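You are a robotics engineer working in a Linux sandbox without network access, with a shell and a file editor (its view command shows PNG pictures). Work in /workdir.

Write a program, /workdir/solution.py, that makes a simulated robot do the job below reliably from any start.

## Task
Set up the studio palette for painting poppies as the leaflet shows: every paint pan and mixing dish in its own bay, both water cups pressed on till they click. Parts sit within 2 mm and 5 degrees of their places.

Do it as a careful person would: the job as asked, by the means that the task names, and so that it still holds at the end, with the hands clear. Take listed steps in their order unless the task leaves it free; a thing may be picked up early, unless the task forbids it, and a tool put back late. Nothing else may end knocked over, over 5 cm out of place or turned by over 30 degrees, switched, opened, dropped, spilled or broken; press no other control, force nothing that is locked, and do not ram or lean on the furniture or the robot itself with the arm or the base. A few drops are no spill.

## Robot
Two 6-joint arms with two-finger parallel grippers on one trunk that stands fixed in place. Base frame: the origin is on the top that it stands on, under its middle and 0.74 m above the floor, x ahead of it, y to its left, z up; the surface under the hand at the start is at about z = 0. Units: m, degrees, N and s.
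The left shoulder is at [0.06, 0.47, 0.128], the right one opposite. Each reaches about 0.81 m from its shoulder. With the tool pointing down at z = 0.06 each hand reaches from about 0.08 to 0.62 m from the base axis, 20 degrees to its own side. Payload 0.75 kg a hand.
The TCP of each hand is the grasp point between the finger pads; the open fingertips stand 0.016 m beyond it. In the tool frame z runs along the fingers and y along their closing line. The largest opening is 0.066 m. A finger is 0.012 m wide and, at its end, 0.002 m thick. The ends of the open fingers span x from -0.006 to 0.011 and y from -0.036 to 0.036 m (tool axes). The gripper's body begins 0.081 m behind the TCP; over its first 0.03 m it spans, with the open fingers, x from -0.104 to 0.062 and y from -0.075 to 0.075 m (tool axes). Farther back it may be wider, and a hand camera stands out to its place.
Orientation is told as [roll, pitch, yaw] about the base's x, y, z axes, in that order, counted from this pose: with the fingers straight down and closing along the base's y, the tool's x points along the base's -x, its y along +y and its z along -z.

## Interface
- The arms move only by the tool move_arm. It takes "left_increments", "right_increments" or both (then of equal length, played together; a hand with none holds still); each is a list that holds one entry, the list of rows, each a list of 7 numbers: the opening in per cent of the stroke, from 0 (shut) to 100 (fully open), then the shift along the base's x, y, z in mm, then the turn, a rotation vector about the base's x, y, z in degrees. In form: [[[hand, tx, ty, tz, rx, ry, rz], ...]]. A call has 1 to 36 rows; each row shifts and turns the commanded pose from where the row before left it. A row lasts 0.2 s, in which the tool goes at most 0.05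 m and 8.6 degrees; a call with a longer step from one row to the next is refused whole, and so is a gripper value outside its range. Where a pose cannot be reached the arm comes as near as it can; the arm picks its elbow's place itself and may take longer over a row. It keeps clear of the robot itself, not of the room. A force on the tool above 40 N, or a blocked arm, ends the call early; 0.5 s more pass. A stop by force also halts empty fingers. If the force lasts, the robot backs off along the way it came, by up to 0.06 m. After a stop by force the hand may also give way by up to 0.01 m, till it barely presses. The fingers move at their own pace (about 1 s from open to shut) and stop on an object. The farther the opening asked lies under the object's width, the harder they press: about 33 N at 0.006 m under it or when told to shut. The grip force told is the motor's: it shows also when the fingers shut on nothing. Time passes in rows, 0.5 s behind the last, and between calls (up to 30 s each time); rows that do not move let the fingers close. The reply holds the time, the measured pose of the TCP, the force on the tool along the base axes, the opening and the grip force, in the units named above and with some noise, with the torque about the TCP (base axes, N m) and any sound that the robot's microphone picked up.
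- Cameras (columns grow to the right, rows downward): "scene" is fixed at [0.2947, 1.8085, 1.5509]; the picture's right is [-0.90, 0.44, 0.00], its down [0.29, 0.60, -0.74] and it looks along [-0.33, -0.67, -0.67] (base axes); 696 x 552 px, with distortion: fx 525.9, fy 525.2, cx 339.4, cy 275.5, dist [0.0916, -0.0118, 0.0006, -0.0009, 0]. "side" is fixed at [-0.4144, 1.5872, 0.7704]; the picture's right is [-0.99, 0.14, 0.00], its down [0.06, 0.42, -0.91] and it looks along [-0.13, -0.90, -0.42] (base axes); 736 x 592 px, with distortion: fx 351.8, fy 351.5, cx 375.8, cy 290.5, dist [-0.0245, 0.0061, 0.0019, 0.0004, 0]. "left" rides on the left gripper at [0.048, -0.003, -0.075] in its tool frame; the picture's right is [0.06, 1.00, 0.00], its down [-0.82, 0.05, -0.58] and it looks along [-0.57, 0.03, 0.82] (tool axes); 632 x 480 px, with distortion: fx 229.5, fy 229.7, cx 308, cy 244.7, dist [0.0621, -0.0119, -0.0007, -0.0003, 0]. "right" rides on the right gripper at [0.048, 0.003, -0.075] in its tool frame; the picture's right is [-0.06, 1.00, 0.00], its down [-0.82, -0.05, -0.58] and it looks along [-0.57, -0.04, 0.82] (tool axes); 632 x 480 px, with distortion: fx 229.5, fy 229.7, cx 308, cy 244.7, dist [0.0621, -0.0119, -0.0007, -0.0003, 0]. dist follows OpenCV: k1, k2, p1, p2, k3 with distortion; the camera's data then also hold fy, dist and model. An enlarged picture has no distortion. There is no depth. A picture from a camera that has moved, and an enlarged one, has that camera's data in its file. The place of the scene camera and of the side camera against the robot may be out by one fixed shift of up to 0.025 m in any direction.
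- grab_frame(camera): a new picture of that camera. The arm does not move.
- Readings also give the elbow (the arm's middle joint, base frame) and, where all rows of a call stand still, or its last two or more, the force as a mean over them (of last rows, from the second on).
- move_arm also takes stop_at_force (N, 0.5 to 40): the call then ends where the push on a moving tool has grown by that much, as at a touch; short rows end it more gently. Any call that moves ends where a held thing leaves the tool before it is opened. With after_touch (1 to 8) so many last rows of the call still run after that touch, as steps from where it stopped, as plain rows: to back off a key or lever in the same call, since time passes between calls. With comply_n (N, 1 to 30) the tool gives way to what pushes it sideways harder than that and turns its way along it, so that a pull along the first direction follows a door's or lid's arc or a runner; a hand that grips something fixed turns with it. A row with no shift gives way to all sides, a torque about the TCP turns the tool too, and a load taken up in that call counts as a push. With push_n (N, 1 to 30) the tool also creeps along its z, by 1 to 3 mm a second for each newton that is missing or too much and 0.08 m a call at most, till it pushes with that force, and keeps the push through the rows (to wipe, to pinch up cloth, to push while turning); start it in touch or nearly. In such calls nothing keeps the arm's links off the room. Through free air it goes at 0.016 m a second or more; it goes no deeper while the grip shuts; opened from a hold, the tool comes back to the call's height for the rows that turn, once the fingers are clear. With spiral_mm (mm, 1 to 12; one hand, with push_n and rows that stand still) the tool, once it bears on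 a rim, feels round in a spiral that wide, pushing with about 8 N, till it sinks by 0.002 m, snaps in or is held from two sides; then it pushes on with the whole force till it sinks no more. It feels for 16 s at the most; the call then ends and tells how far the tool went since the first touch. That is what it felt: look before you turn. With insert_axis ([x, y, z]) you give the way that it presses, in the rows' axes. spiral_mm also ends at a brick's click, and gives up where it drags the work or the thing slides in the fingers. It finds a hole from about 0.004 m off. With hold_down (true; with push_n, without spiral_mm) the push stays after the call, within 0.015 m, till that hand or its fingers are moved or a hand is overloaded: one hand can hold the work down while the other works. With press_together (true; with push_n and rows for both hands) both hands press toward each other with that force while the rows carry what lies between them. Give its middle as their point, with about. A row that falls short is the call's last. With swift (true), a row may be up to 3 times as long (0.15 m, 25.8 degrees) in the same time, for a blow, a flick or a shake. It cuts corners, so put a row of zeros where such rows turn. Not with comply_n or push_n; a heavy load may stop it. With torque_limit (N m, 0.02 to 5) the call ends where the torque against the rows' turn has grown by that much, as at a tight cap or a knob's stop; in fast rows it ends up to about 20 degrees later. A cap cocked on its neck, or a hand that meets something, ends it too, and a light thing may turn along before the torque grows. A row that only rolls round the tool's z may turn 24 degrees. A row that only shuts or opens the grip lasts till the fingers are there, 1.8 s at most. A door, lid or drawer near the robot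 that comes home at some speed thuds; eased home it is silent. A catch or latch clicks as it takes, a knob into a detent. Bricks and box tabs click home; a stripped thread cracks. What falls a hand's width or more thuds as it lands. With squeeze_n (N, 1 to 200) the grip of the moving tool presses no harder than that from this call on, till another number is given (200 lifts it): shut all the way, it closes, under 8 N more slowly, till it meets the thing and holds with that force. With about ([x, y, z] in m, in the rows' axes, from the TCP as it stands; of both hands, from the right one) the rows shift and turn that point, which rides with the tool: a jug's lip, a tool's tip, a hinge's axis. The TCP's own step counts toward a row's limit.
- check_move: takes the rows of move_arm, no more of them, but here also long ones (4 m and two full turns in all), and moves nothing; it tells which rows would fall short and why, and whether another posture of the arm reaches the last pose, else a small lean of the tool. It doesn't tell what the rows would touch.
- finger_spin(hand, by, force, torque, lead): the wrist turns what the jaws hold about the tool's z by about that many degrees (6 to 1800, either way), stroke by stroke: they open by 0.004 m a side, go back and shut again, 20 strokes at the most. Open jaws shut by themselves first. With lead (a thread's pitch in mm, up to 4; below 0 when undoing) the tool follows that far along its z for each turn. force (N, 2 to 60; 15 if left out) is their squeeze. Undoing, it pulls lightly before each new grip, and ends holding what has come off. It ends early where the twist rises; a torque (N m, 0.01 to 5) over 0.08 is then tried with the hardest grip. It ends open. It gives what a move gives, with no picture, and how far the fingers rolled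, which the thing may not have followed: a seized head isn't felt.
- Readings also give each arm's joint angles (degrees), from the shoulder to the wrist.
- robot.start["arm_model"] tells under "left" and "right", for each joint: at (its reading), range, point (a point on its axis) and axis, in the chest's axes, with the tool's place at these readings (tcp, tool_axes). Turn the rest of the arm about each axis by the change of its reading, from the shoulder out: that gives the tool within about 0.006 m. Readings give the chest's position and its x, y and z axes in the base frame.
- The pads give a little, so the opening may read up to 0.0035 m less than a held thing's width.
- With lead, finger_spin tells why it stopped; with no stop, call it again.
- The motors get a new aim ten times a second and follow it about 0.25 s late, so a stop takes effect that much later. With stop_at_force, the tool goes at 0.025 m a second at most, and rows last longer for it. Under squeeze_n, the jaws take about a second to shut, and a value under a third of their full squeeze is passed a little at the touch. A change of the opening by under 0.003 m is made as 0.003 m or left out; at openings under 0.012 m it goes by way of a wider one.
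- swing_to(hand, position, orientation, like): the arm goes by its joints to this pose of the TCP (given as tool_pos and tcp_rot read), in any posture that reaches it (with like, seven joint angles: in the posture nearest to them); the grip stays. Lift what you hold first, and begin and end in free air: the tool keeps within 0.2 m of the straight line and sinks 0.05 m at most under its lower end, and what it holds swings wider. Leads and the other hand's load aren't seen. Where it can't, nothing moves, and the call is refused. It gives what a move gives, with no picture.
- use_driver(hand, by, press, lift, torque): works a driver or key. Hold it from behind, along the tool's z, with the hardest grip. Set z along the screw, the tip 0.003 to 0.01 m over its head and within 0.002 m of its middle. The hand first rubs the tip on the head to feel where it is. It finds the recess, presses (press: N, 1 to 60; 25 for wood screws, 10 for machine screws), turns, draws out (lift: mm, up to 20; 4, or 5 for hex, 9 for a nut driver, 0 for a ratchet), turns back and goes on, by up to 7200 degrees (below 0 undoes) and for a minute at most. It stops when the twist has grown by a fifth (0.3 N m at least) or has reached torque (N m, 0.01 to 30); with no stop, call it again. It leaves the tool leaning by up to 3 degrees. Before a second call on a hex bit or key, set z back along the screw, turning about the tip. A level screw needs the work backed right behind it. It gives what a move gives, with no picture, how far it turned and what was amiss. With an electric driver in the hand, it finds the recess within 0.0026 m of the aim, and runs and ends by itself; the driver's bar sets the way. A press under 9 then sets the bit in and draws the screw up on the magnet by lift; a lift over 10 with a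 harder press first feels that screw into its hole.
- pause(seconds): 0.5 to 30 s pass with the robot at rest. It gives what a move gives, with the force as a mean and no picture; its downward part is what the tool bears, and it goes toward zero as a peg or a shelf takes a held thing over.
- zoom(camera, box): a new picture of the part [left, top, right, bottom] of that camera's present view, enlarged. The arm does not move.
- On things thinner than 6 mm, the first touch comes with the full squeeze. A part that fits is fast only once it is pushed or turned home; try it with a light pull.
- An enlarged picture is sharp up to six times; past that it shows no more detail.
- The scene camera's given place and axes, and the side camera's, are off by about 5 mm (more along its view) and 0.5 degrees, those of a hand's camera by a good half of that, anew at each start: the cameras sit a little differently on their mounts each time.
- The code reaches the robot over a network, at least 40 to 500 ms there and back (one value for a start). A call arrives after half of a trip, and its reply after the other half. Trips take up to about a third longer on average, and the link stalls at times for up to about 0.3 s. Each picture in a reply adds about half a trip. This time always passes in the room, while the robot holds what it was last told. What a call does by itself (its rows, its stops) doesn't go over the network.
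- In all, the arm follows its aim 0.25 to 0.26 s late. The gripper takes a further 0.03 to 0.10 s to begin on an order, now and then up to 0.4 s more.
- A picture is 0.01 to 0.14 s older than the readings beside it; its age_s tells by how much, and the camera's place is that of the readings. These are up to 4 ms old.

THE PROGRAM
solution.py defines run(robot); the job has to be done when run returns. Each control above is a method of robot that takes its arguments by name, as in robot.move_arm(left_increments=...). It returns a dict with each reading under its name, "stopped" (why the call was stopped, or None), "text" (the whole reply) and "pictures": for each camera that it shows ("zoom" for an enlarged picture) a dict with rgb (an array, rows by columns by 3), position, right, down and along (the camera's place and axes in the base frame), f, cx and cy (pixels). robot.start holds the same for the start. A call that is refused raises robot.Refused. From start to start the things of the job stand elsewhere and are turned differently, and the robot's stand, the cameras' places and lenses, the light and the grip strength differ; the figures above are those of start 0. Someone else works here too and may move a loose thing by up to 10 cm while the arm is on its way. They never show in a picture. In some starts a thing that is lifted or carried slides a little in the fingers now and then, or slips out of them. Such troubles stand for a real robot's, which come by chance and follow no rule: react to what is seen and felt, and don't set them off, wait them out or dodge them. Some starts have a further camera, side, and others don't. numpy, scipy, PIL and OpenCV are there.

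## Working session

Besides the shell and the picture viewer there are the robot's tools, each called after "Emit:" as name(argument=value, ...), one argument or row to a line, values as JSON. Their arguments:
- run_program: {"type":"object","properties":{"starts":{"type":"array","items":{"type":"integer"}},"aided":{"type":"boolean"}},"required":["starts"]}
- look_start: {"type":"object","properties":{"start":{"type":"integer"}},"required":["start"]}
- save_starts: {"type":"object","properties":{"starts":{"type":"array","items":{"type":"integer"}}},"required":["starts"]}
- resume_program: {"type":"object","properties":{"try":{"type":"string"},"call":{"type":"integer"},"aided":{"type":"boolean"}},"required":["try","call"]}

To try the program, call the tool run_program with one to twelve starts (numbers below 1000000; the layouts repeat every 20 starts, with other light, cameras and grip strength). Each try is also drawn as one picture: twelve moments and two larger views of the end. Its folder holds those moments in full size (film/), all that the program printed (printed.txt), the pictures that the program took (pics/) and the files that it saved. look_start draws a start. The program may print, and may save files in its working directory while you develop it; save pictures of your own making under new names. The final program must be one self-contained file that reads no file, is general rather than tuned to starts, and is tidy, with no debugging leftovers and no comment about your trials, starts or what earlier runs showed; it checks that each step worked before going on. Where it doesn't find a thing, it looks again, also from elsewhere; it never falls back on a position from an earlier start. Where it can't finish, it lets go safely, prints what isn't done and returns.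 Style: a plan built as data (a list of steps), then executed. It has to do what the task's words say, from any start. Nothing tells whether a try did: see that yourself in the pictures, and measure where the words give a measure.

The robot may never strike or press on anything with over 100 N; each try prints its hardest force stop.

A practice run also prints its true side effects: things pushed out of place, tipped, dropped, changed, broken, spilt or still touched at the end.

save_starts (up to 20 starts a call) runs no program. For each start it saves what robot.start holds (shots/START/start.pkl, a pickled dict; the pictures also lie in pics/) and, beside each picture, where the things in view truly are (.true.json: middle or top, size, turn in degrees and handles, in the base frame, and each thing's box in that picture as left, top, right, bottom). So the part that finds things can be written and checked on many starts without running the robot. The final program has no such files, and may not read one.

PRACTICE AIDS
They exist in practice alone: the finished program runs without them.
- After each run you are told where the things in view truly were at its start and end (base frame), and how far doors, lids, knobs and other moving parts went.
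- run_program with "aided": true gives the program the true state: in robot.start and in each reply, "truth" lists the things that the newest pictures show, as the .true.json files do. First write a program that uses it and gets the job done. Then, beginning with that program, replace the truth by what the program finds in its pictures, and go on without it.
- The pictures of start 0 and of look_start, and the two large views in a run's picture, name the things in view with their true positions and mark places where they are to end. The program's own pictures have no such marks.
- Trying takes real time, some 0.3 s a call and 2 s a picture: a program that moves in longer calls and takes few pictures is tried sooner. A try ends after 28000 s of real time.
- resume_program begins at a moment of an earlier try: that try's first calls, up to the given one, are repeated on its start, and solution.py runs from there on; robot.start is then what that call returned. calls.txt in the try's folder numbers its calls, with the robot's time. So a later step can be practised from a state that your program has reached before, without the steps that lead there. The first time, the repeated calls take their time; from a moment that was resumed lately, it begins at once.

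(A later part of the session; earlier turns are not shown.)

View /workdir/v/a.png

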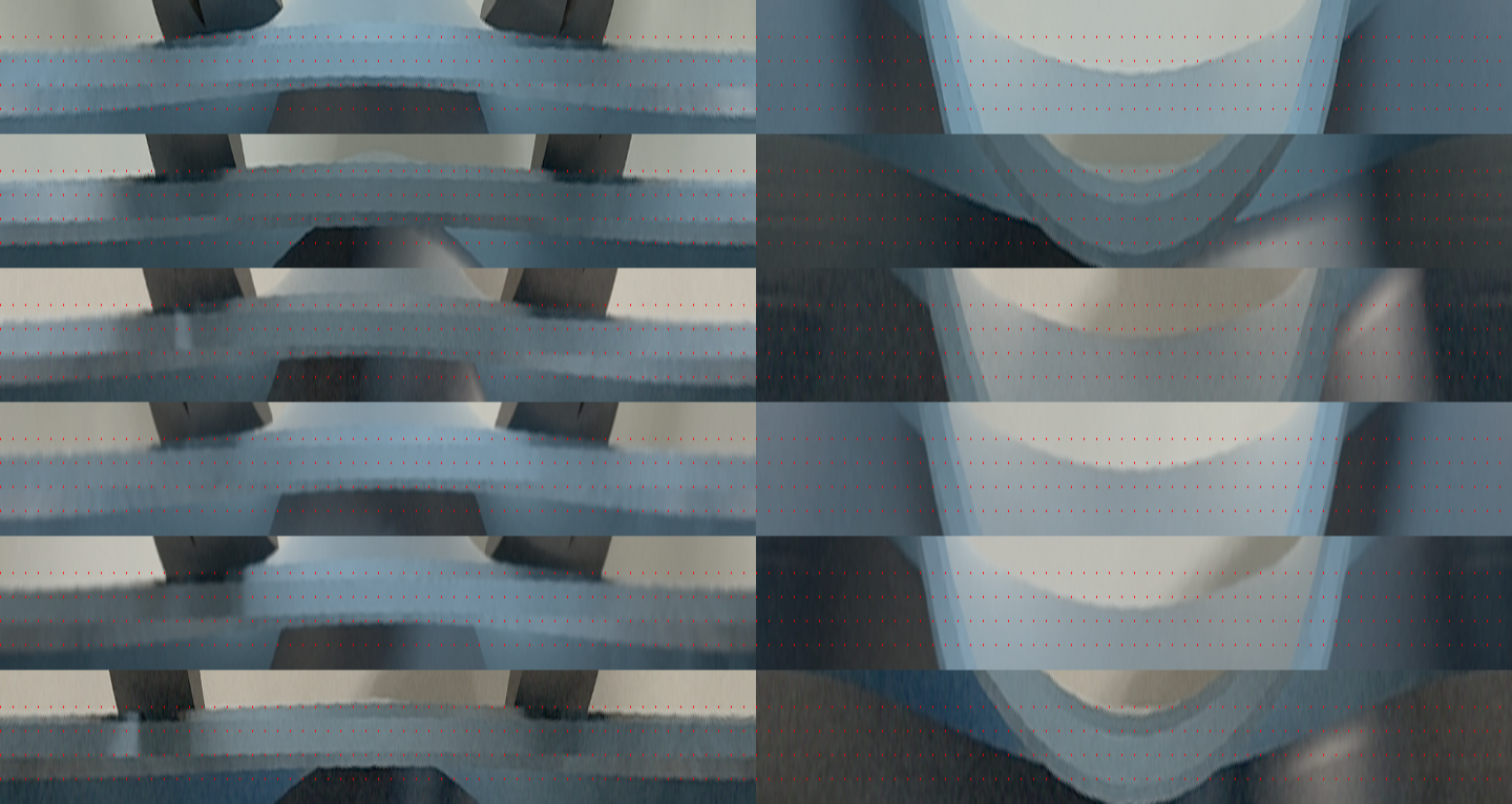

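```bash
cd /workdir; wc -l dev/p*.py dev/hooks.py; cat dev/p1_geom.py dev/p2_vision.py
```

```text
  127 dev/p1_geom.py
  230 dev/p2_vision.py
  163 dev/p3_things.py
  189 dev/p4_arm.py
  199 dev/p5_chart.py
  206 dev/p6_plan.py
  405 dev/p7_job.py
   28 dev/p8_run.py
   84 dev/hooks.py
 1631 total
import copy
import functools
import itertools
import math

import cv2
import numpy as np
from scipy import ndimage
from scipy.optimize import least_squares, linear_sum_assignment
from scipy.spatial.transform import Rotation

MM = 0.001
DEG = math.pi / 180


# ---------------------------------------------------------------- poses and kinematics

def frame(turn=np.eye(3), place=(0, 0, 0)):
    pose = np.eye(4)
    pose[:3, :3], pose[:3, 3] = turn, place
    return pose


def shift(x=0.0, y=0.0, z=0.0):
    return frame(place=(x, y, z))


def rx(angle):
    c, s = math.cos(angle), math.sin(angle)
    return np.array([[1, 0, 0], [0, c, -s], [0, s, c]])


def ry(angle):
    c, s = math.cos(angle), math.sin(angle)
    return np.array([[c, 0, s], [0, 1, 0], [-s, 0, c]])


def rz(angle):
    c, s = math.cos(angle), math.sin(angle)
    return np.array([[c, -s, 0], [s, c, 0], [0, 0, 1]])


def level(x, y, yaw, z=0.0):
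    return frame(rz(yaw), (x, y, z))


def inverse(pose):
    return frame(pose[:3, :3].T, -pose[:3, :3].T @ pose[:3, 3])


def apply(pose, points):
    return np.asarray(points) @ pose[:3, :3].T + pose[:3, 3]


def from_vector(vector):
    return frame(Rotation.from_rotvec(vector[3:]).as_matrix(), vector[:3])


def to_vector(pose):
    return np.r_[pose[:3, 3], Rotation.from_matrix(pose[:3, :3]).as_rotvec()]


def yaw_of(pose):
    return math.atan2(pose[1, 0], pose[0, 0])


def lean_of(pose):
    return math.acos(min(1.0, pose[2, 2]))


def wrap(angle, period=2 * math.pi):
    return (angle + period / 2) % period - period / 2


def apart(a, b):
    """Distance of two poses across the table."""
    return math.hypot(a[0, 3] - b[0, 3], a[1, 3] - b[1, 3])


def between(a, b, step, turn):
    """Poses along the straight way from a (left out) to b."""
    way = b[:3, 3] - a[:3, 3]
    spin = Rotation.from_matrix(b[:3, :3] @ a[:3, :3].T).as_rotvec()
    count = max(1, math.ceil(np.linalg.norm(way) / step), math.ceil(np.linalg.norm(spin) / turn))
    return [frame(Rotation.from_rotvec(spin * k / count).as_matrix() @ a[:3, :3], a[:3, 3] + way * k / count)
            for k in range(1, count + 1)]


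DOWN = np.diag([-1.0, 1.0, -1.0])


def facing(yaw, tilt=0.0, roll=0.0):
    """Tool axes with the camera looking along yaw, and the fingertips swung that way by tilt."""
    return rz(yaw) @ ry(-tilt) @ rx(roll) @ DOWN


SHOULDER = {"left": np.array([0.06, 0.47, 0.128]), "right": np.array([0.06, -0.47, 0.128])}
UPPER_ARM, FOREARM, WRIST_TO_TCP = np.array([0.05955, 0.0, 0.3]), 0.3, 0.1997


def skeleton(side, q):
    """Elbow, wrist and tool pose at the joint angles q."""
    upper = rz(q[0]) @ ry(q[1])
    elbow = SHOULDER[side] + upper @ UPPER_ARM
    fore = upper @ ry(q[2])
    wrist = elbow + FOREARM * fore[:, 2]
    hand = fore @ rz(q[3]) @ ry(q[4]) @ rz(q[5])
    return elbow, wrist, frame(hand, wrist + WRIST_TO_TCP * hand[:, 2])


def tool_at(side, q):
    return skeleton(side, q)[2]


def joints_for(side, pose):
    """Joint angles, elbow up, for a tool pose; the arm is taken as stretched where the pose is too far."""
    wrist = pose[:3, 3] - WRIST_TO_TCP * pose[:3, 2] - SHOULDER[side]
    out = math.hypot(wrist[0], wrist[1])
    upper, span = math.hypot(UPPER_ARM[0], UPPER_ARM[2]), math.hypot(out, wrist[2])
    line, kink = math.atan2(out, wrist[2]), math.atan2(UPPER_ARM[0], UPPER_ARM[2])
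    first = line - math.acos(min(1.0, (upper ** 2 + span ** 2 - FOREARM ** 2) / (2 * upper * span)))
    second = line + math.acos(max(-1.0, min(1.0, (FOREARM ** 2 + span ** 2 - upper ** 2) / (2 * FOREARM * span))))
    waist = math.atan2(wrist[1], wrist[0])
    hand = (rz(waist) @ ry(second)).T @ pose[:3, :3]
    return np.array([waist, first - kink, second - first + kink, math.atan2(hand[1, 2], hand[0, 2]),
                     math.acos(max(-1.0, min(1.0, hand[2, 2]))), math.atan2(hand[2, 1], -hand[2, 0])])


# ---------------------------------------------------------------- pictures

FAINT, FEWEST = 0.012, 12
NUDGES = [from_vector(1e-5 * axis) for axis in np.eye(6)]


class View:
    """One picture of a hand camera, with the best estimate of where the camera was."""

    def __init__(self, picture, masked=True):
        self.rgb = picture["rgb"]
        self.height, self.width = self.rgb.shape[:2]
        self.focal = np.array([picture["f"], picture.get("fy", picture["f"])])
        self.centre = np.array([picture["cx"], picture["cy"]])
        self.dist = np.array(picture.get("dist", np.zeros(5)), float)
        u, _, v = np.linalg.svd(np.array([picture["right"], picture["down"], picture["along"]]).T)
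        self.told = frame(u @ v, picture["position"])
        self.pose = self.told
        self.tool = self.joints = self.tint = None
        self.light = np.log(self.rgb.mean(2, dtype=np.float32) + 8)
        self.clear = ~robot_in(self.rgb) if masked else np.ones(self.light.shape, bool)

    @property
    def colour(self):
        return np.log(self.rgb.astype(np.float32) + 8)

    def pixels(self, points):
        return self.project(apply(inverse(self.pose), points))

    def project(self, local):
        depth = np.maximum(local[..., 2], 1e-3)
        x, y = np.clip(local[..., 0] / depth, -2, 2), np.clip(local[..., 1] / depth, -2, 2)
        k1, k2, p1, p2 = self.dist[:4]
        r2 = x * x + y * y
        bend = 1 + k1 * np.minimum(r2, 4) + k2 * np.minimum(r2, 4) ** 2
        bent = np.stack([x * bend + 2 * p1 * x * y + p2 * (r2 + 2 * x * x),
                         y * bend + p1 * (r2 + 2 * y * y) + 2 * p2 * x * y], -1)
        return np.where(local[..., 2:] > 1e-3, bent * self.focal + self.centre, -1e4)

    def shows(self, pixels, border=4):
        """Which of these pixels lie in the picture and are not hidden by the robot."""
        seen = ((pixels[..., 0] >= border) & (pixels[..., 0] < self.width - border - 1)
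                & (pixels[..., 1] >= border) & (pixels[..., 1] < self.height - border - 1))
        seen[seen] = self.clear[pixels[seen][:, 1].astype(int), pixels[seen][:, 0].astype(int)]
        return seen

    def without(self, solids):
        """The same view, with what lies behind the solids with these corners taken as hidden."""
        view, mask = copy.copy(self), np.zeros(self.clear.shape, np.uint8)
        for corners in solids:
            if apply(inverse(self.pose), corners)[:, 2].min() > 0.005:
                cv2.fillConvexPoly(mask, cv2.convexHull(self.pixels(corners).round().astype(np.int32)), 1)
        view.clear = self.clear & (cv2.dilate(mask, np.ones((7, 7), np.uint8)) == 0)
        return view

    def scale_at(self, point):
        """Pixels to the metre at that point."""
        return self.focal[0] / max(0.02, apply(inverse(self.pose), point)[2])

    def flatten(self, image, plane, half, step):
        """The image as seen from straight above the plane (rows along its y), and where it is valid."""
        xs, ys = (np.arange(-round(h / step), round(h / step) + 1) * step for h in half)
        grid = np.stack([*np.meshgrid(xs, ys), np.zeros((len(ys), len(xs)))], -1)
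        pixels = self.pixels(apply(plane, grid)).astype(np.float32)
        blur = 0.4 * step * self.scale_at(plane[:3, 3])
        if blur > 0.5:
            image = cv2.GaussianBlur(image, (0, 0), min(blur, 8))
        return sample(image, pixels), self.shows(pixels, 1)


def robot_in(rgb):
    """The black areas that reach in from the picture's border."""
    soft = cv2.GaussianBlur(rgb.astype(np.float32), (0, 0), 1.5)
    black = (soft.max(2) < 0.36 * np.percentile(soft.max(2), 90)) & (np.ptp(soft, axis=2) < 0.45 * soft.max(2))
    rest = ndimage.binary_fill_holes(~ndimage.binary_opening(black, np.ones((5, 5))))
    return cv2.dilate((~rest).astype(np.uint8), np.ones((9, 9), np.uint8)) > 0


def hue(colour):
    """The part of a logarithmic colour that shadows leave alone."""
    return colour - colour.mean(-1, keepdims=True)


def sample(image, pixels):
    pixels = pixels.astype(np.float32)
    return cv2.remap(image, pixels[..., 0], pixels[..., 1], cv2.INTER_LINEAR, borderMode=cv2.BORDER_REPLICATE)


class Outline:
    """Points on level edges of a thing, each with the direction in which the picture gets brighter.

    Points marked as ridges lie on thin bright lines instead.
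    """

    def __init__(self, points, normals, ridges=False):
        self.points, self.normals = np.array(points, float), np.array(normals, float)
        self.ridges = np.broadcast_to(ridges, len(self.points))

    def __add__(self, other):
        return Outline(np.r_[self.points, other.points], np.r_[self.normals, other.normals],
                       np.r_[self.ridges, other.ridges])

    def only(self, keep):
        return Outline(self.points[keep], self.normals[keep], self.ridges[keep])

    def moved(self, pose):
        return Outline(apply(pose, self.points), self.normals @ pose[:3, :3].T, self.ridges)

    def cells(self, step):
        return math.ceil(np.linalg.norm(self.points[:, :2], axis=1).max() / step) + 1


def rectangle(size, z, step, trim, centre=(0.0, 0.0), outward=1, ridge=False):
    points, normals = [], []
    for axis, sign in itertools.product((0, 1), (1, -1)):
        reach = size[1 - axis] / 2 - trim
        for along in np.linspace(-reach, reach, int(2 * reach / step) + 1):
            point, normal = np.array([*centre, z]), np.zeros(3)
            point[axis] += sign * size[axis] / 2
            point[1 - axis] += along
            normal[axis] = sign * outward
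            points.append(point)
            normals.append(normal)
    return Outline(points, normals, ridge)


def circle(radius, z, count, centre=(0.0, 0.0), outward=1):
    angles = np.arange(count) * 2 * math.pi / count
    normals = np.stack([np.cos(angles), np.sin(angles), np.zeros(count)], 1)
    return Outline(normals * radius + [*centre, z], normals * outward)


def edge_offsets(image, pixels, across, reach, ridges, width):
    """Along each direction, the offset and strength of the best rise, or of the best ridge of that width."""
    spare = math.ceil(reach + 3 + 2 * width * ridges.any())
    offsets = np.arange(-spare, spare + 0.1, 0.5)
    lines = pixels[:, None] + offsets[None, :, None] * across[:, None]
    along = np.stack([-across[:, 1], across[:, 0]], 1)[:, None]
    profile = sum(sample(image, lines + k * along) for k in (-2, -1, 0, 1, 2)) / 5
    response, sigma = 2 * ndimage.gaussian_filter1d(profile, 1.8, axis=1, order=1), max(2.0, width)
    response[ridges] = -ndimage.gaussian_filter1d(profile[ridges], sigma, axis=1, order=2, truncate=5) * sigma ** 2
    inside = np.abs(offsets) <= reach + 0.5
    response, offsets = response[:, inside], offsets[inside]
    best = np.argmax(response * np.exp(-0.5 * (offsets / reach) ** 2), 1).clip(1, len(offsets) - 2)
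    before, peak, after = (response[np.arange(len(best)), best + k] for k in (-1, 0, 1))
    return offsets[best] + np.clip(0.25 * (before - after) / np.minimum(before - 2 * peak + after, -1e-9), -0.5, 0.5), peak


class Fit:
    """A pose found in a picture: how many outline points were in view and which share of them it met."""

    def __init__(self, pose, count=0, share=0.0):
        self.pose, self.count, self.share = pose, count, share


class Edges:
    """The edges that an image shows within reach of an outline at that pose."""

    def __init__(self, view, image, outline, pose, reach):
        self.view, self.camera, scale = view, inverse(view.pose), view.scale_at(pose[:3, 3])
        reach = max(1.5, reach * scale)
        pixels, ahead, aside = (view.project(apply(self.camera @ pose, outline.points + extra))
                                for extra in (0, 1e-4 * outline.normals, 1e-4 * np.cross([0, 0, 1], outline.normals)))
        seen = view.shows(pixels)
        self.points = outline.points[seen]
        if len(self.points) < FEWEST:
            return
        pixels, ahead, aside = pixels[seen], ahead[seen] - pixels[seen], aside[seen] - pixels[seen]
        across = np.stack([aside[:, 1], -aside[:, 0]], 1) / (np.linalg.norm(aside, axis=1, keepdims=True) + 1e-12)
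        self.across = across * np.sign((across * ahead).sum(1))[:, None]
        offsets, strength = edge_offsets(image, pixels, self.across, reach, outline.ridges[seen], 1.5 * MM * scale)
        self.pixels, self.strong = pixels + offsets[:, None] * self.across, strength > FAINT
        self.noise, self.near = max(0.4, 0.12 * MM * scale, reach / 4), max(0.8, 0.35 * MM * scale)

    def misses(self, pose):
        return ((self.view.project(apply(self.camera @ pose, self.points)) - self.pixels) * self.across).sum(1)

    def pull(self, pose):
        """The normal equations for a small change of the pose."""
        miss = self.misses(pose)
        slope = np.stack([(self.misses(pose @ nudge) - miss) / 1e-5 for nudge in NUDGES])
        weight = self.strong / (self.noise ** 2 + miss ** 2) * min(1.0, 60 / len(miss))
        return (slope * weight) @ np.c_[slope.T, miss]


def track(sights, pose, slack, reaches):
    """Pull an outline onto the edges in (view, image, outline) sights; slack limits each of the six coordinates."""
    expected, stiffness = pose, np.diag(np.array(slack, float) ** -2)
    for reach in reaches:
        found = [edges for edges in (Edges(*sight, pose, reach) for sight in sights) if len(edges.points) >= FEWEST]
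        if not found:
            return Fit(pose)
        for _ in range(3):
            pull = sum(edges.pull(pose) for edges in found)
            stray = stiffness @ to_vector(inverse(expected) @ pose)
            pose = pose @ from_vector(-np.linalg.solve(pull[:, :6] + stiffness, pull[:, 6] + stray))
    met = np.concatenate([(np.abs(edges.misses(pose)) < edges.near) & edges.strong for edges in found])
    return Fit(pose, len(met), met.mean())


def slopes(flat, valid, soft):
    """Directions of the edges in a flattened image; strong edges count no more than clear ones."""
    flat = cv2.GaussianBlur(flat, (0, 0), 0.8)
    slope = np.stack([cv2.Sobel(flat, cv2.CV_32F, 1, 0), cv2.Sobel(flat, cv2.CV_32F, 0, 1)], -1) / 8
    return slope / (np.linalg.norm(slope, axis=2, keepdims=True) + soft) * valid[..., None]


def matches(flat, valid, outline, step, turns, keep):
    """Where in a flattened image the outline meets most edges: (share met, level pose about the image's middle)."""
    field, cells = slopes(flat, valid, 0.03).astype(np.float32), outline.cells(step)
    best, turn = -1, 0
    for angle in turns:
        stamp = np.zeros((2 * cells + 1, 2 * cells + 1, 2), np.float32)
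        spots = np.round(outline.points @ rz(angle).T / step).astype(int) + cells
        np.add.at(stamp, (spots[:, 1], spots[:, 0]), (outline.normals @ rz(angle).T)[:, :2])
        score = cv2.matchTemplate(field, stamp, cv2.TM_CCORR) / len(spots)
        best, turn = np.maximum(best, score), np.where(score > best, angle, turn)
    peaks = np.argwhere(best == ndimage.maximum_filter(best, 7))
    return [(best[row, column], level((column - best.shape[1] // 2) * step, (row - best.shape[0] // 2) * step,
                                      turn[row, column]))
            for row, column in peaks[np.argsort(-best[tuple(peaks.T)])[:keep]]]


def search(view, image, outline, around, half, step, turns, keep):
    """The poses within half of around, turned by one of turns, at which the outline best meets the picture."""
    plane = around @ shift(z=outline.points[:, 2].mean())
    flat, valid = view.flatten(image, plane, [h + outline.cells(step) * step for h in half], step)
    return [around @ pose for _, pose in matches(flat, valid, outline, step, turns, keep)]
```

```bash
cd /workdir; cat dev/p3_things.py dev/p4_arm.py
```

```text
# ---------------------------------------------------------------- the palette and its parts

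PALETTE_SIZE, PALETTE_TOP, BAY_FLOOR = (0.246, 0.176), 0.013, 0.007
PEG_RADIUS, PEG_TOP = 0.006, 0.020
LOOSE = [0.05, 0.05, 0.05, 0.2, 0.2, 0.2]
LYING = [0.02, 0.02, 0.5 * MM, 0.15 * DEG, 0.15 * DEG, 0.2]


def paleness(view):
    return np.exp(-np.ptp(cv2.GaussianBlur(view.colour, (0, 0), 0.6) - view.tint, axis=2)).astype(np.float32)


class Part:
    """A loose part. Its origin is the middle of its underside; place is where that goes on the palette."""

    floor, tip, squeeze = BAY_FLOOR, 8.5 * MM, 25

    def __init__(self, name, place, colour):
        self.name, self.place, self.colour = name, place, np.array(colour)
        self.pose, self.sure, self.seated, self.on_palette = None, False, False, self.seat(np.eye(4))
        self.radius = np.linalg.norm(self.footprint()[0])

    def seat(self, palette):
        return palette @ shift(*self.place, self.floor)

    def top(self, pose):
        return apply(pose, [0, 0, self.size[2]])

    def alike(self, pose):
        """The poses in which it looks the same."""
        return [pose @ level(0, 0, turn * DEG) for turn in range(0, 360, self.period)]

    def image(self, view):
        return view.light

    def socket(self):
        """The edges of its empty place on the palette."""
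        return rectangle(np.add(self.size[:2], MM), PALETTE_TOP, 3 * MM, 1.5 * MM, self.place)

    def footprint(self):
        return np.array([[1, 1, 0], [1, -1, 0], [-1, -1, 0], [-1, 1, 0]]) * self.size / 2

    def corners(self, pose):
        return apply(pose, np.r_[self.footprint(), self.footprint() + [0, 0, self.size[2]]])

    def outline(self, eye):
        return self.rim

    def fit(self, views, guesses, slack, reaches):
        """The best fit of its outline from these first guesses."""
        images = [self.image(view) for view in views]
        return max((track([(view, image, self.outline(apply(inverse(guess), view.pose[:3, 3])))
                           for view, image in zip(views, images)], guess, slack, reaches) for guess in guesses),
                   key=lambda fit: fit.share)

    def find(self, view, near):
        """Where it lies on the same plane as near, if that is within a finger's width of it."""
        guesses = search(view, self.image(view), self.rim, near, (0.014, 0.014), 0.7 * MM, self.askew, 3)
        fit = self.fit([view], [near, *guesses], LYING, [1.5 * MM, MM, 0.5 * MM])
        found, eye = inverse(near) @ fit.pose, apply(inverse(near), view.pose[:3, 3])
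        top = eye + (self.top(found) - eye) * (eye[2] - self.size[2]) / (eye[2] - self.top(found)[2])
        return Fit(near @ level(top[0], top[1], yaw_of(found) * any(self.askew)), fit.count, fit.share)


class Pan(Part):
    size, turns, period, dip = (0.026, 0.036, 0.016), (0, 90), 180, 2.8 * MM
    rim, askew = rectangle((0.0228, 0.0328), 0.0161, MM, 2.5 * MM), np.arange(-15, 16, 3) * DEG

    def image(self, view):
        return view.light if np.linalg.norm(hue(self.colour)) < 0.1 else paleness(view)

    def outline(self, eye):
        """The paint lies a little lower than the rim, which hides its near edges."""
        edges = self.rim.only(slice(None))
        edges.points[((eye - edges.points) * edges.normals).sum(1) < 0, 2] -= 0.6 * MM
        return edges


class Dish(Part):
    size, turns, period, dip = (0.082, 0.056, 0.016), (0, 180), 360, 4.2 * MM
    rim = (rectangle((0.077, 0.051), 0.0155, 1.5 * MM, 5 * MM)
           + rectangle((0.081, 0.055), 0.0155, 1.5 * MM, 6 * MM, outward=-1))
    askew = np.arange(-9, 10, 1.5) * DEG

    def __init__(self, name, place, colour, dividers=()):
        super().__init__(name, place, colour)
        self.walls = [-0.036, *dividers, 0.036]

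    def outline(self, eye):
        """The rim, and as much of the bright floor as the walls leave in sight."""
        floor = rectangle((0.0704, 0.0443), 0.0043, 1.5 * MM, 2 * MM, outward=-1)
        over = floor.points + (eye - floor.points) * 0.012 / (eye[2] - 0.0043)
        seen = (np.digitize(over[:, 0], self.walls) == np.digitize(floor.points[:, 0], self.walls))
        return (rectangle((0.079, 0.053), 0.0154, 1.5 * MM, 5 * MM, ridge=True)
                + floor.only(seen & (np.abs(over[:, 1]) < 0.023)))


class Cup(Part):
    size, turns, period = (0.042, 0.042, 0.038), (0,), 15
    floor, tip = PALETTE_TOP, 21 * MM
    rim, askew = circle(0.021, 0.0373, 90), [0.0]

    def image(self, view):
        colour = cv2.GaussianBlur(view.colour, (0, 0), 0.6) - view.tint
        return np.clip(colour[..., 0] - colour[..., 2], -0.3, 0).astype(np.float32)

    def outline(self, eye):
        """Its silhouette: the far side of the rim and the near side of the foot."""
        toward = ((eye - self.rim.points) * self.rim.normals).sum(1) / np.linalg.norm(eye[:2])
        return self.rim.only(toward < 0) + circle(0.021, 0.7 * MM, 90).only(toward > 0.35)

    def socket(self):
        return circle(PEG_RADIUS, PEG_TOP, 24, self.place)

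    def footprint(self):
        return circle(self.size[0] / 2, 0, 16).points


def palette_outline(parts):
    outline = rectangle(PALETTE_SIZE, PALETTE_TOP, 3 * MM, 12 * MM, outward=-1)
    return sum((part.socket() for part in parts if not part.seated), outline)


def paint_outlines(view, parts, palette):
    """The edges of the paint in the seated pans, in the palette's frame."""
    return [part.outline(apply(inverse(palette @ part.on_palette), view.pose[:3, 3])).only(slice(0, None, 3))
            .moved(part.on_palette) for part in parts if part.seated and isinstance(part, Pan)]


def palette_sights(view, parts, palette):
    """What shows where the palette is: its own edges, where no part hides them, and the paint in its pans."""
    solids = [part.corners(part.seat(palette) if part.seated else part.pose) for part in parts if part.seated or part.sure]
    sights, paints = [(view.without(solids), view.light, palette_outline(parts))], paint_outlines(view, parts, palette)
    return sights + [(view, paleness(view), sum(paints[1:], paints[0]))] if paints else sights


def find_palette(view, parts, around, half, turns):
    """The palette as the camera sees it, without trusting the camera's pose."""
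    outline = sum(paint_outlines(view, parts, around), palette_outline(parts))
    fits = [track([(view, view.light, outline)], guess, LOOSE, [6 * MM, 5 * MM, 4 * MM, 3 * MM, 2 * MM, MM])
            for guess in search(view, view.light, outline, around, half, 3 * MM, turns, 12)]
    return max(fits, key=lambda fit: fit.count * (fit.share - 0.5))


def leaflet_parts():
    """The parts in the leaflet's order; colours are logarithms of red, green and blue against the table's."""
    plain = [[0.10, -0.03, -0.07], [0.10, 0.01, -0.11], [0.07, 0.03, -0.10]]
    divided = [[-0.05, -0.01, 0.06], [0.07, 0.03, -0.10], [0.02, -0.02, 0.00]]
    return [Pan("scarlet pan", (-0.099, 0.062), (0.22, -0.95, -1.09)),
            Pan("rose pan", (-0.063, 0.062), (0.24, -0.53, -0.15)),
            Pan("sienna pan", (-0.027, 0.062), (-0.38, -0.90, -1.26)),
            Pan("orange pan", (0.009, 0.062), (0.29, -0.35, -1.45)),
            Pan("lemon pan", (0.045, 0.062), (0.28, 0.14, -2.04)),
            Pan("grey pan", (-0.099, -0.062), (-0.60, -0.62, -0.61)),
            Pan("ultramarine pan", (-0.063, -0.062), (-1.09, -0.88, -0.06)),
            Pan("turquoise pan", (-0.027, -0.062), (-1.18, -0.09, -0.06)),
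            Pan("sap green pan", (0.009, -0.062), (-0.81, -0.28, -1.09)),
            Pan("violet pan", (0.045, -0.062), (-0.48, -1.01, -0.20)),
            Dish("plain dish", (-0.0715, 0.0), plain),
            Dish("divided dish", (0.0175, 0.0), divided, dividers=(-0.0125, 0.0125)),
            Cup("first water cup", (0.095, 0.04), (-1.18, -0.93, -0.71)),
            Cup("second water cup", (0.095, -0.04), (-1.18, -0.93, -0.71))]

# ---------------------------------------------------------------- an arm

STROKE = 0.066
SIGHT = np.array([-math.sin(8 * DEG), 0, math.cos(8 * DEG)])
STIFFNESS = np.array([100, 230, 300, 78, 37, 10])
SAG = np.array([0, 2.1, 1.55, 8, 5, 0]) * DEG
FRICTION = np.array([0.11, 0, 0, 0.2, 0.21, 0.19]) * DEG
LOADED_FRICTION = np.array([0, 1.54, 1.36, 0, 0, 0]) * DEG


class Trouble(Exception):
    """A step did not work."""


class Arm:
    """One arm, commanded in true poses: it makes up for its joints' errors and for their friction."""

    def __init__(self, robot, side):
        self.robot, self.side = robot, side
        self.errors = np.zeros(6)
        self.base, self.mount = np.eye(4), np.eye(4)
        self.sense = self.pushed = self.stuck = np.zeros(6)
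        self.learnt = np.zeros((2, 6))
        self.opening, self.tint, self.sounds = STROKE, np.zeros(3), []
        self.read(robot.start)
        self.aim = self.reading
        self.camera = inverse(self.reading) @ View(robot.start["pictures"][side]).told

    def read(self, reply):
        self.reply = reply
        turn = Rotation.from_euler("xyz", reply[self.side + "_tcp_rot"], degrees=True).as_matrix() @ DOWN
        self.reading = frame(turn, reply[self.side + "_tool_pos"])
        self.joints = joints_for(self.side, self.reading)
        self.width = reply[self.side + "_gripper_width"]
        self.sounds.append(str(reply.get("heard", "")))

    @property
    def pose(self):
        return self.tool(self.joints)

    def tool(self, q):
        """Where the tool truly is when the joints read q."""
        return self.base @ tool_at(self.side, q + self.errors)

    def solve(self, pose):
        """What the joints read when the tool truly is at that pose."""
        return joints_for(self.side, inverse(self.base) @ pose) - self.errors

    def send(self, aims, **options):
        """Play these commanded poses, one to a row."""
        rows = []
        for aim in aims:
            for pose in between(self.aim, aim, 0.049, 8.4 * DEG):
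                way = np.round((pose[:3, 3] - self.aim[:3, 3]) / MM, 1)
                spin = np.round(Rotation.from_matrix(pose[:3, :3] @ self.aim[:3, :3].T).as_rotvec(degrees=True), 1)
                self.aim = frame(Rotation.from_rotvec(spin, degrees=True).as_matrix() @ self.aim[:3, :3],
                                 self.aim[:3, 3] + way * MM)
                rows.append([round(100 * self.opening / STROKE, 1), *way.tolist(), *spin.tolist()])
        for first in range(0, len(rows), 36):
            self.read(self.robot.move_arm(**{self.side + "_increments": [rows[first:first + 36]]}, **options))
            if self.reply["stopped"]:
                self.aim, self.sense, self.stuck = self.reading, np.zeros(6), np.zeros(6)
                raise Trouble(self.reply["stopped"])

    def lead(self, q, load):
        """How far ahead each joint must be told to go: for its sag, its friction and a downward push of load."""
        def heights(angles):
            elbow, wrist, tool = skeleton(self.side, angles + self.errors)
            return np.array([0.3 * elbow[2] + 0.7 * wrist[2] + 0.3 * tool[2, 3], tool[2, 3]])

        weight, lever = np.transpose([(heights(q) - heights(q + 1e-4 * axis)) / 1e-4 for axis in np.eye(6)])
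        return (self.sense * (FRICTION + LOADED_FRICTION * np.abs(weight)) - SAG * weight + load * lever / STIFFNESS
                + (self.learnt * [1 + self.sense, 1 - self.sense]).sum(0) / 2)

    def follow(self, path, rest=2, touching=False, load=0.0):
        """Run through joint readings. A move that touches nothing teaches how the joints lag."""
        start = last = self.joints
        aims, stuck = [], self.stuck
        for q in path:
            self.sense, last = np.clip(self.sense + (q - last) / (0.08 * DEG), -1, 1), q
            stuck = stuck * (np.abs(self.sense) == 1) * (self.sense * self.pushed > 0)
            extra = stuck * np.exp(-(np.abs(q - start) / (0.8 * DEG)) ** 2)
            aims.append(tool_at(self.side, q + self.lead(q, load) + extra))
        self.send(aims + aims[-1:] * rest)
        miss = np.clip(last - self.joints + extra, -0.6 * DEG, 0.6 * DEG) * (np.abs(self.sense) == 1) * (not touching)
        lesson = 0.2 * miss * (np.abs(self.joints - start) > 0.5 * DEG)
        self.learnt += lesson * [self.sense > 0, self.sense < 0]
        self.stuck, self.pushed = miss - lesson, self.sense

    def settle(self, pose, across, upward, tries=6):
        """Nudge the joints till the tool is that near to the pose. Tells whether it got there."""
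        for left in reversed(range(tries + 1)):
            off = (self.pose - pose)[:3, 3]
            if math.hypot(off[0], off[1]) < across and abs(off[2]) < upward:
                return True
            if left:
                self.follow([self.solve(shift(z=np.clip(off[2], -upward / 2, upward / 2)) @ pose)], rest=1)
        return False

    def line(self, *poses, step=0.03, **options):
        path, last = [], self.pose
        for pose in poses:
            path += [self.solve(part) for part in between(last, pose, step, 200 * step * DEG)]
            last = pose
        self.follow(path, **options)

    def sweep(self, pose):
        """Go to a pose with all joints turning evenly."""
        start, way = self.joints, self.solve(pose) - self.joints
        count = math.ceil(max(np.linalg.norm((pose - self.pose)[:3, 3]) / 0.03, np.abs(way).max() / (6 * DEG)))
        self.follow([start + way * k / count for k in range(1, count + 1)])

    def swing(self, pose):
        """Go to a pose by the robot's own means, after which its commanded pose is known."""
        angles = Rotation.from_matrix(pose[:3, :3] @ DOWN).as_euler("xyz", degrees=True)
        self.read(self.robot.swing_to(hand=self.side, position=pose[:3, 3].tolist(), orientation=angles.tolist(),
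                                      like=list(self.reply[self.side + "_joint angles"])))
        self.aim = self.reading if self.reply["stopped"] else pose

    def fingers(self, opening, **options):
        self.opening = min(STROKE, opening)
        self.send([self.aim] * 4, **options)

    def look(self, box=None):
        reply = (self.robot.grab_frame(camera=self.side) if box is None
                 else self.robot.zoom(camera=self.side, box=[float(edge) for edge in box]))
        view = View(reply["pictures"][self.side if box is None else "zoom"], masked=box is None)
        view.joints = joints_for(self.side, view.told @ inverse(self.camera))
        return self.place(view)

    def place(self, view):
        view.tool, view.tint = self.tool(view.joints), self.tint
        view.pose = view.tool @ self.camera @ self.mount
        return view

    def look_at(self, point, radius):
        """An enlarged picture that holds everything within radius of the point."""
        lens = self.robot.start["pictures"][self.side]
        height, width = lens["rgb"].shape[:2]
        local = apply(inverse(self.pose @ self.camera @ self.mount), point)
        local[2] = max(local[2], 0.02)
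        middle = local[:2] / local[2] * lens["f"] + [lens["cx"], lens["cy"]]
        tall = np.clip(radius * lens["f"] * np.linalg.norm(local) / local[2] ** 2, height / 10, height / 2.4)
        half = np.array([tall * width / height, tall])
        middle = np.clip(middle, half, [width, height] - half)
        return self.look([*(middle - half), *(middle + half)])

    def calibrate(self, sights, palette):
        """Fit the arm's stand, joint errors and camera mount to (joint readings, palette in the camera) pairs.

        Gives the palette's pose anew, and each pair's misfit.
        """
        spread = np.r_[np.array([6, 6, 3]) * MM, np.array([0.3, 0.3, 1.5, 0.5, 0.5, 3, 3, 3]) * DEG,
                       [4 * MM] * 3, [0.3 * DEG] * 3, 0.05, 0.05, 0.15]
        foot = shift(*SHOULDER[self.side])

        def unpack(z):
            x = z * spread
            return (foot @ from_vector(x[:6]) @ inverse(foot), np.r_[0, x[6:11]], from_vector(x[11:17]),
                    palette @ level(*x[17:]))

        def misfit(z):
            base, errors, mount, lying = unpack(z)
            rows = [z]
            for q, seen in sights:
                miss = inverse(lying) @ base @ tool_at(self.side, q + errors) @ self.camera @ mount @ seen
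                rows.append(to_vector(miss) / ([0.25 * MM] * 3 + [0.06 * DEG] * 3))
            return np.concatenate(rows)

        result = least_squares(misfit, least_squares(misfit, np.zeros(20)).x, loss="soft_l1", f_scale=2, max_nfev=20)
        self.base, self.errors, self.mount, lying = unpack(result.x)
        return lying, np.abs(result.fun[20:].reshape(-1, 6)).max(1)


def aimed(wrist, target, yaw, aside, camera):
    """The tool pose with that wrist point whose camera has the target in its free field, aside of the middle."""
    sight, turn = rx(aside) @ SIGHT, facing(yaw)
    for _ in range(8):
        pose = frame(turn, wrist + WRIST_TO_TCP * turn[:, 2])
        way = target - (pose @ camera)[:3, 3]
        turn = Rotation.from_rotvec(0.6 * np.cross(turn @ sight, way / np.linalg.norm(way))).as_matrix() @ turn
    return frame(turn, wrist + WRIST_TO_TCP * turn[:, 2])


def eyeing(eye, target, yaw, camera):
    """The tool pose that puts the camera at eye, with the target in its free field."""
    turn = Rotation.align_vectors([target - eye], [facing(yaw) @ SIGHT])[0].as_matrix() @ facing(yaw)
    return frame(turn, eye - turn @ camera[:3, 3])
```

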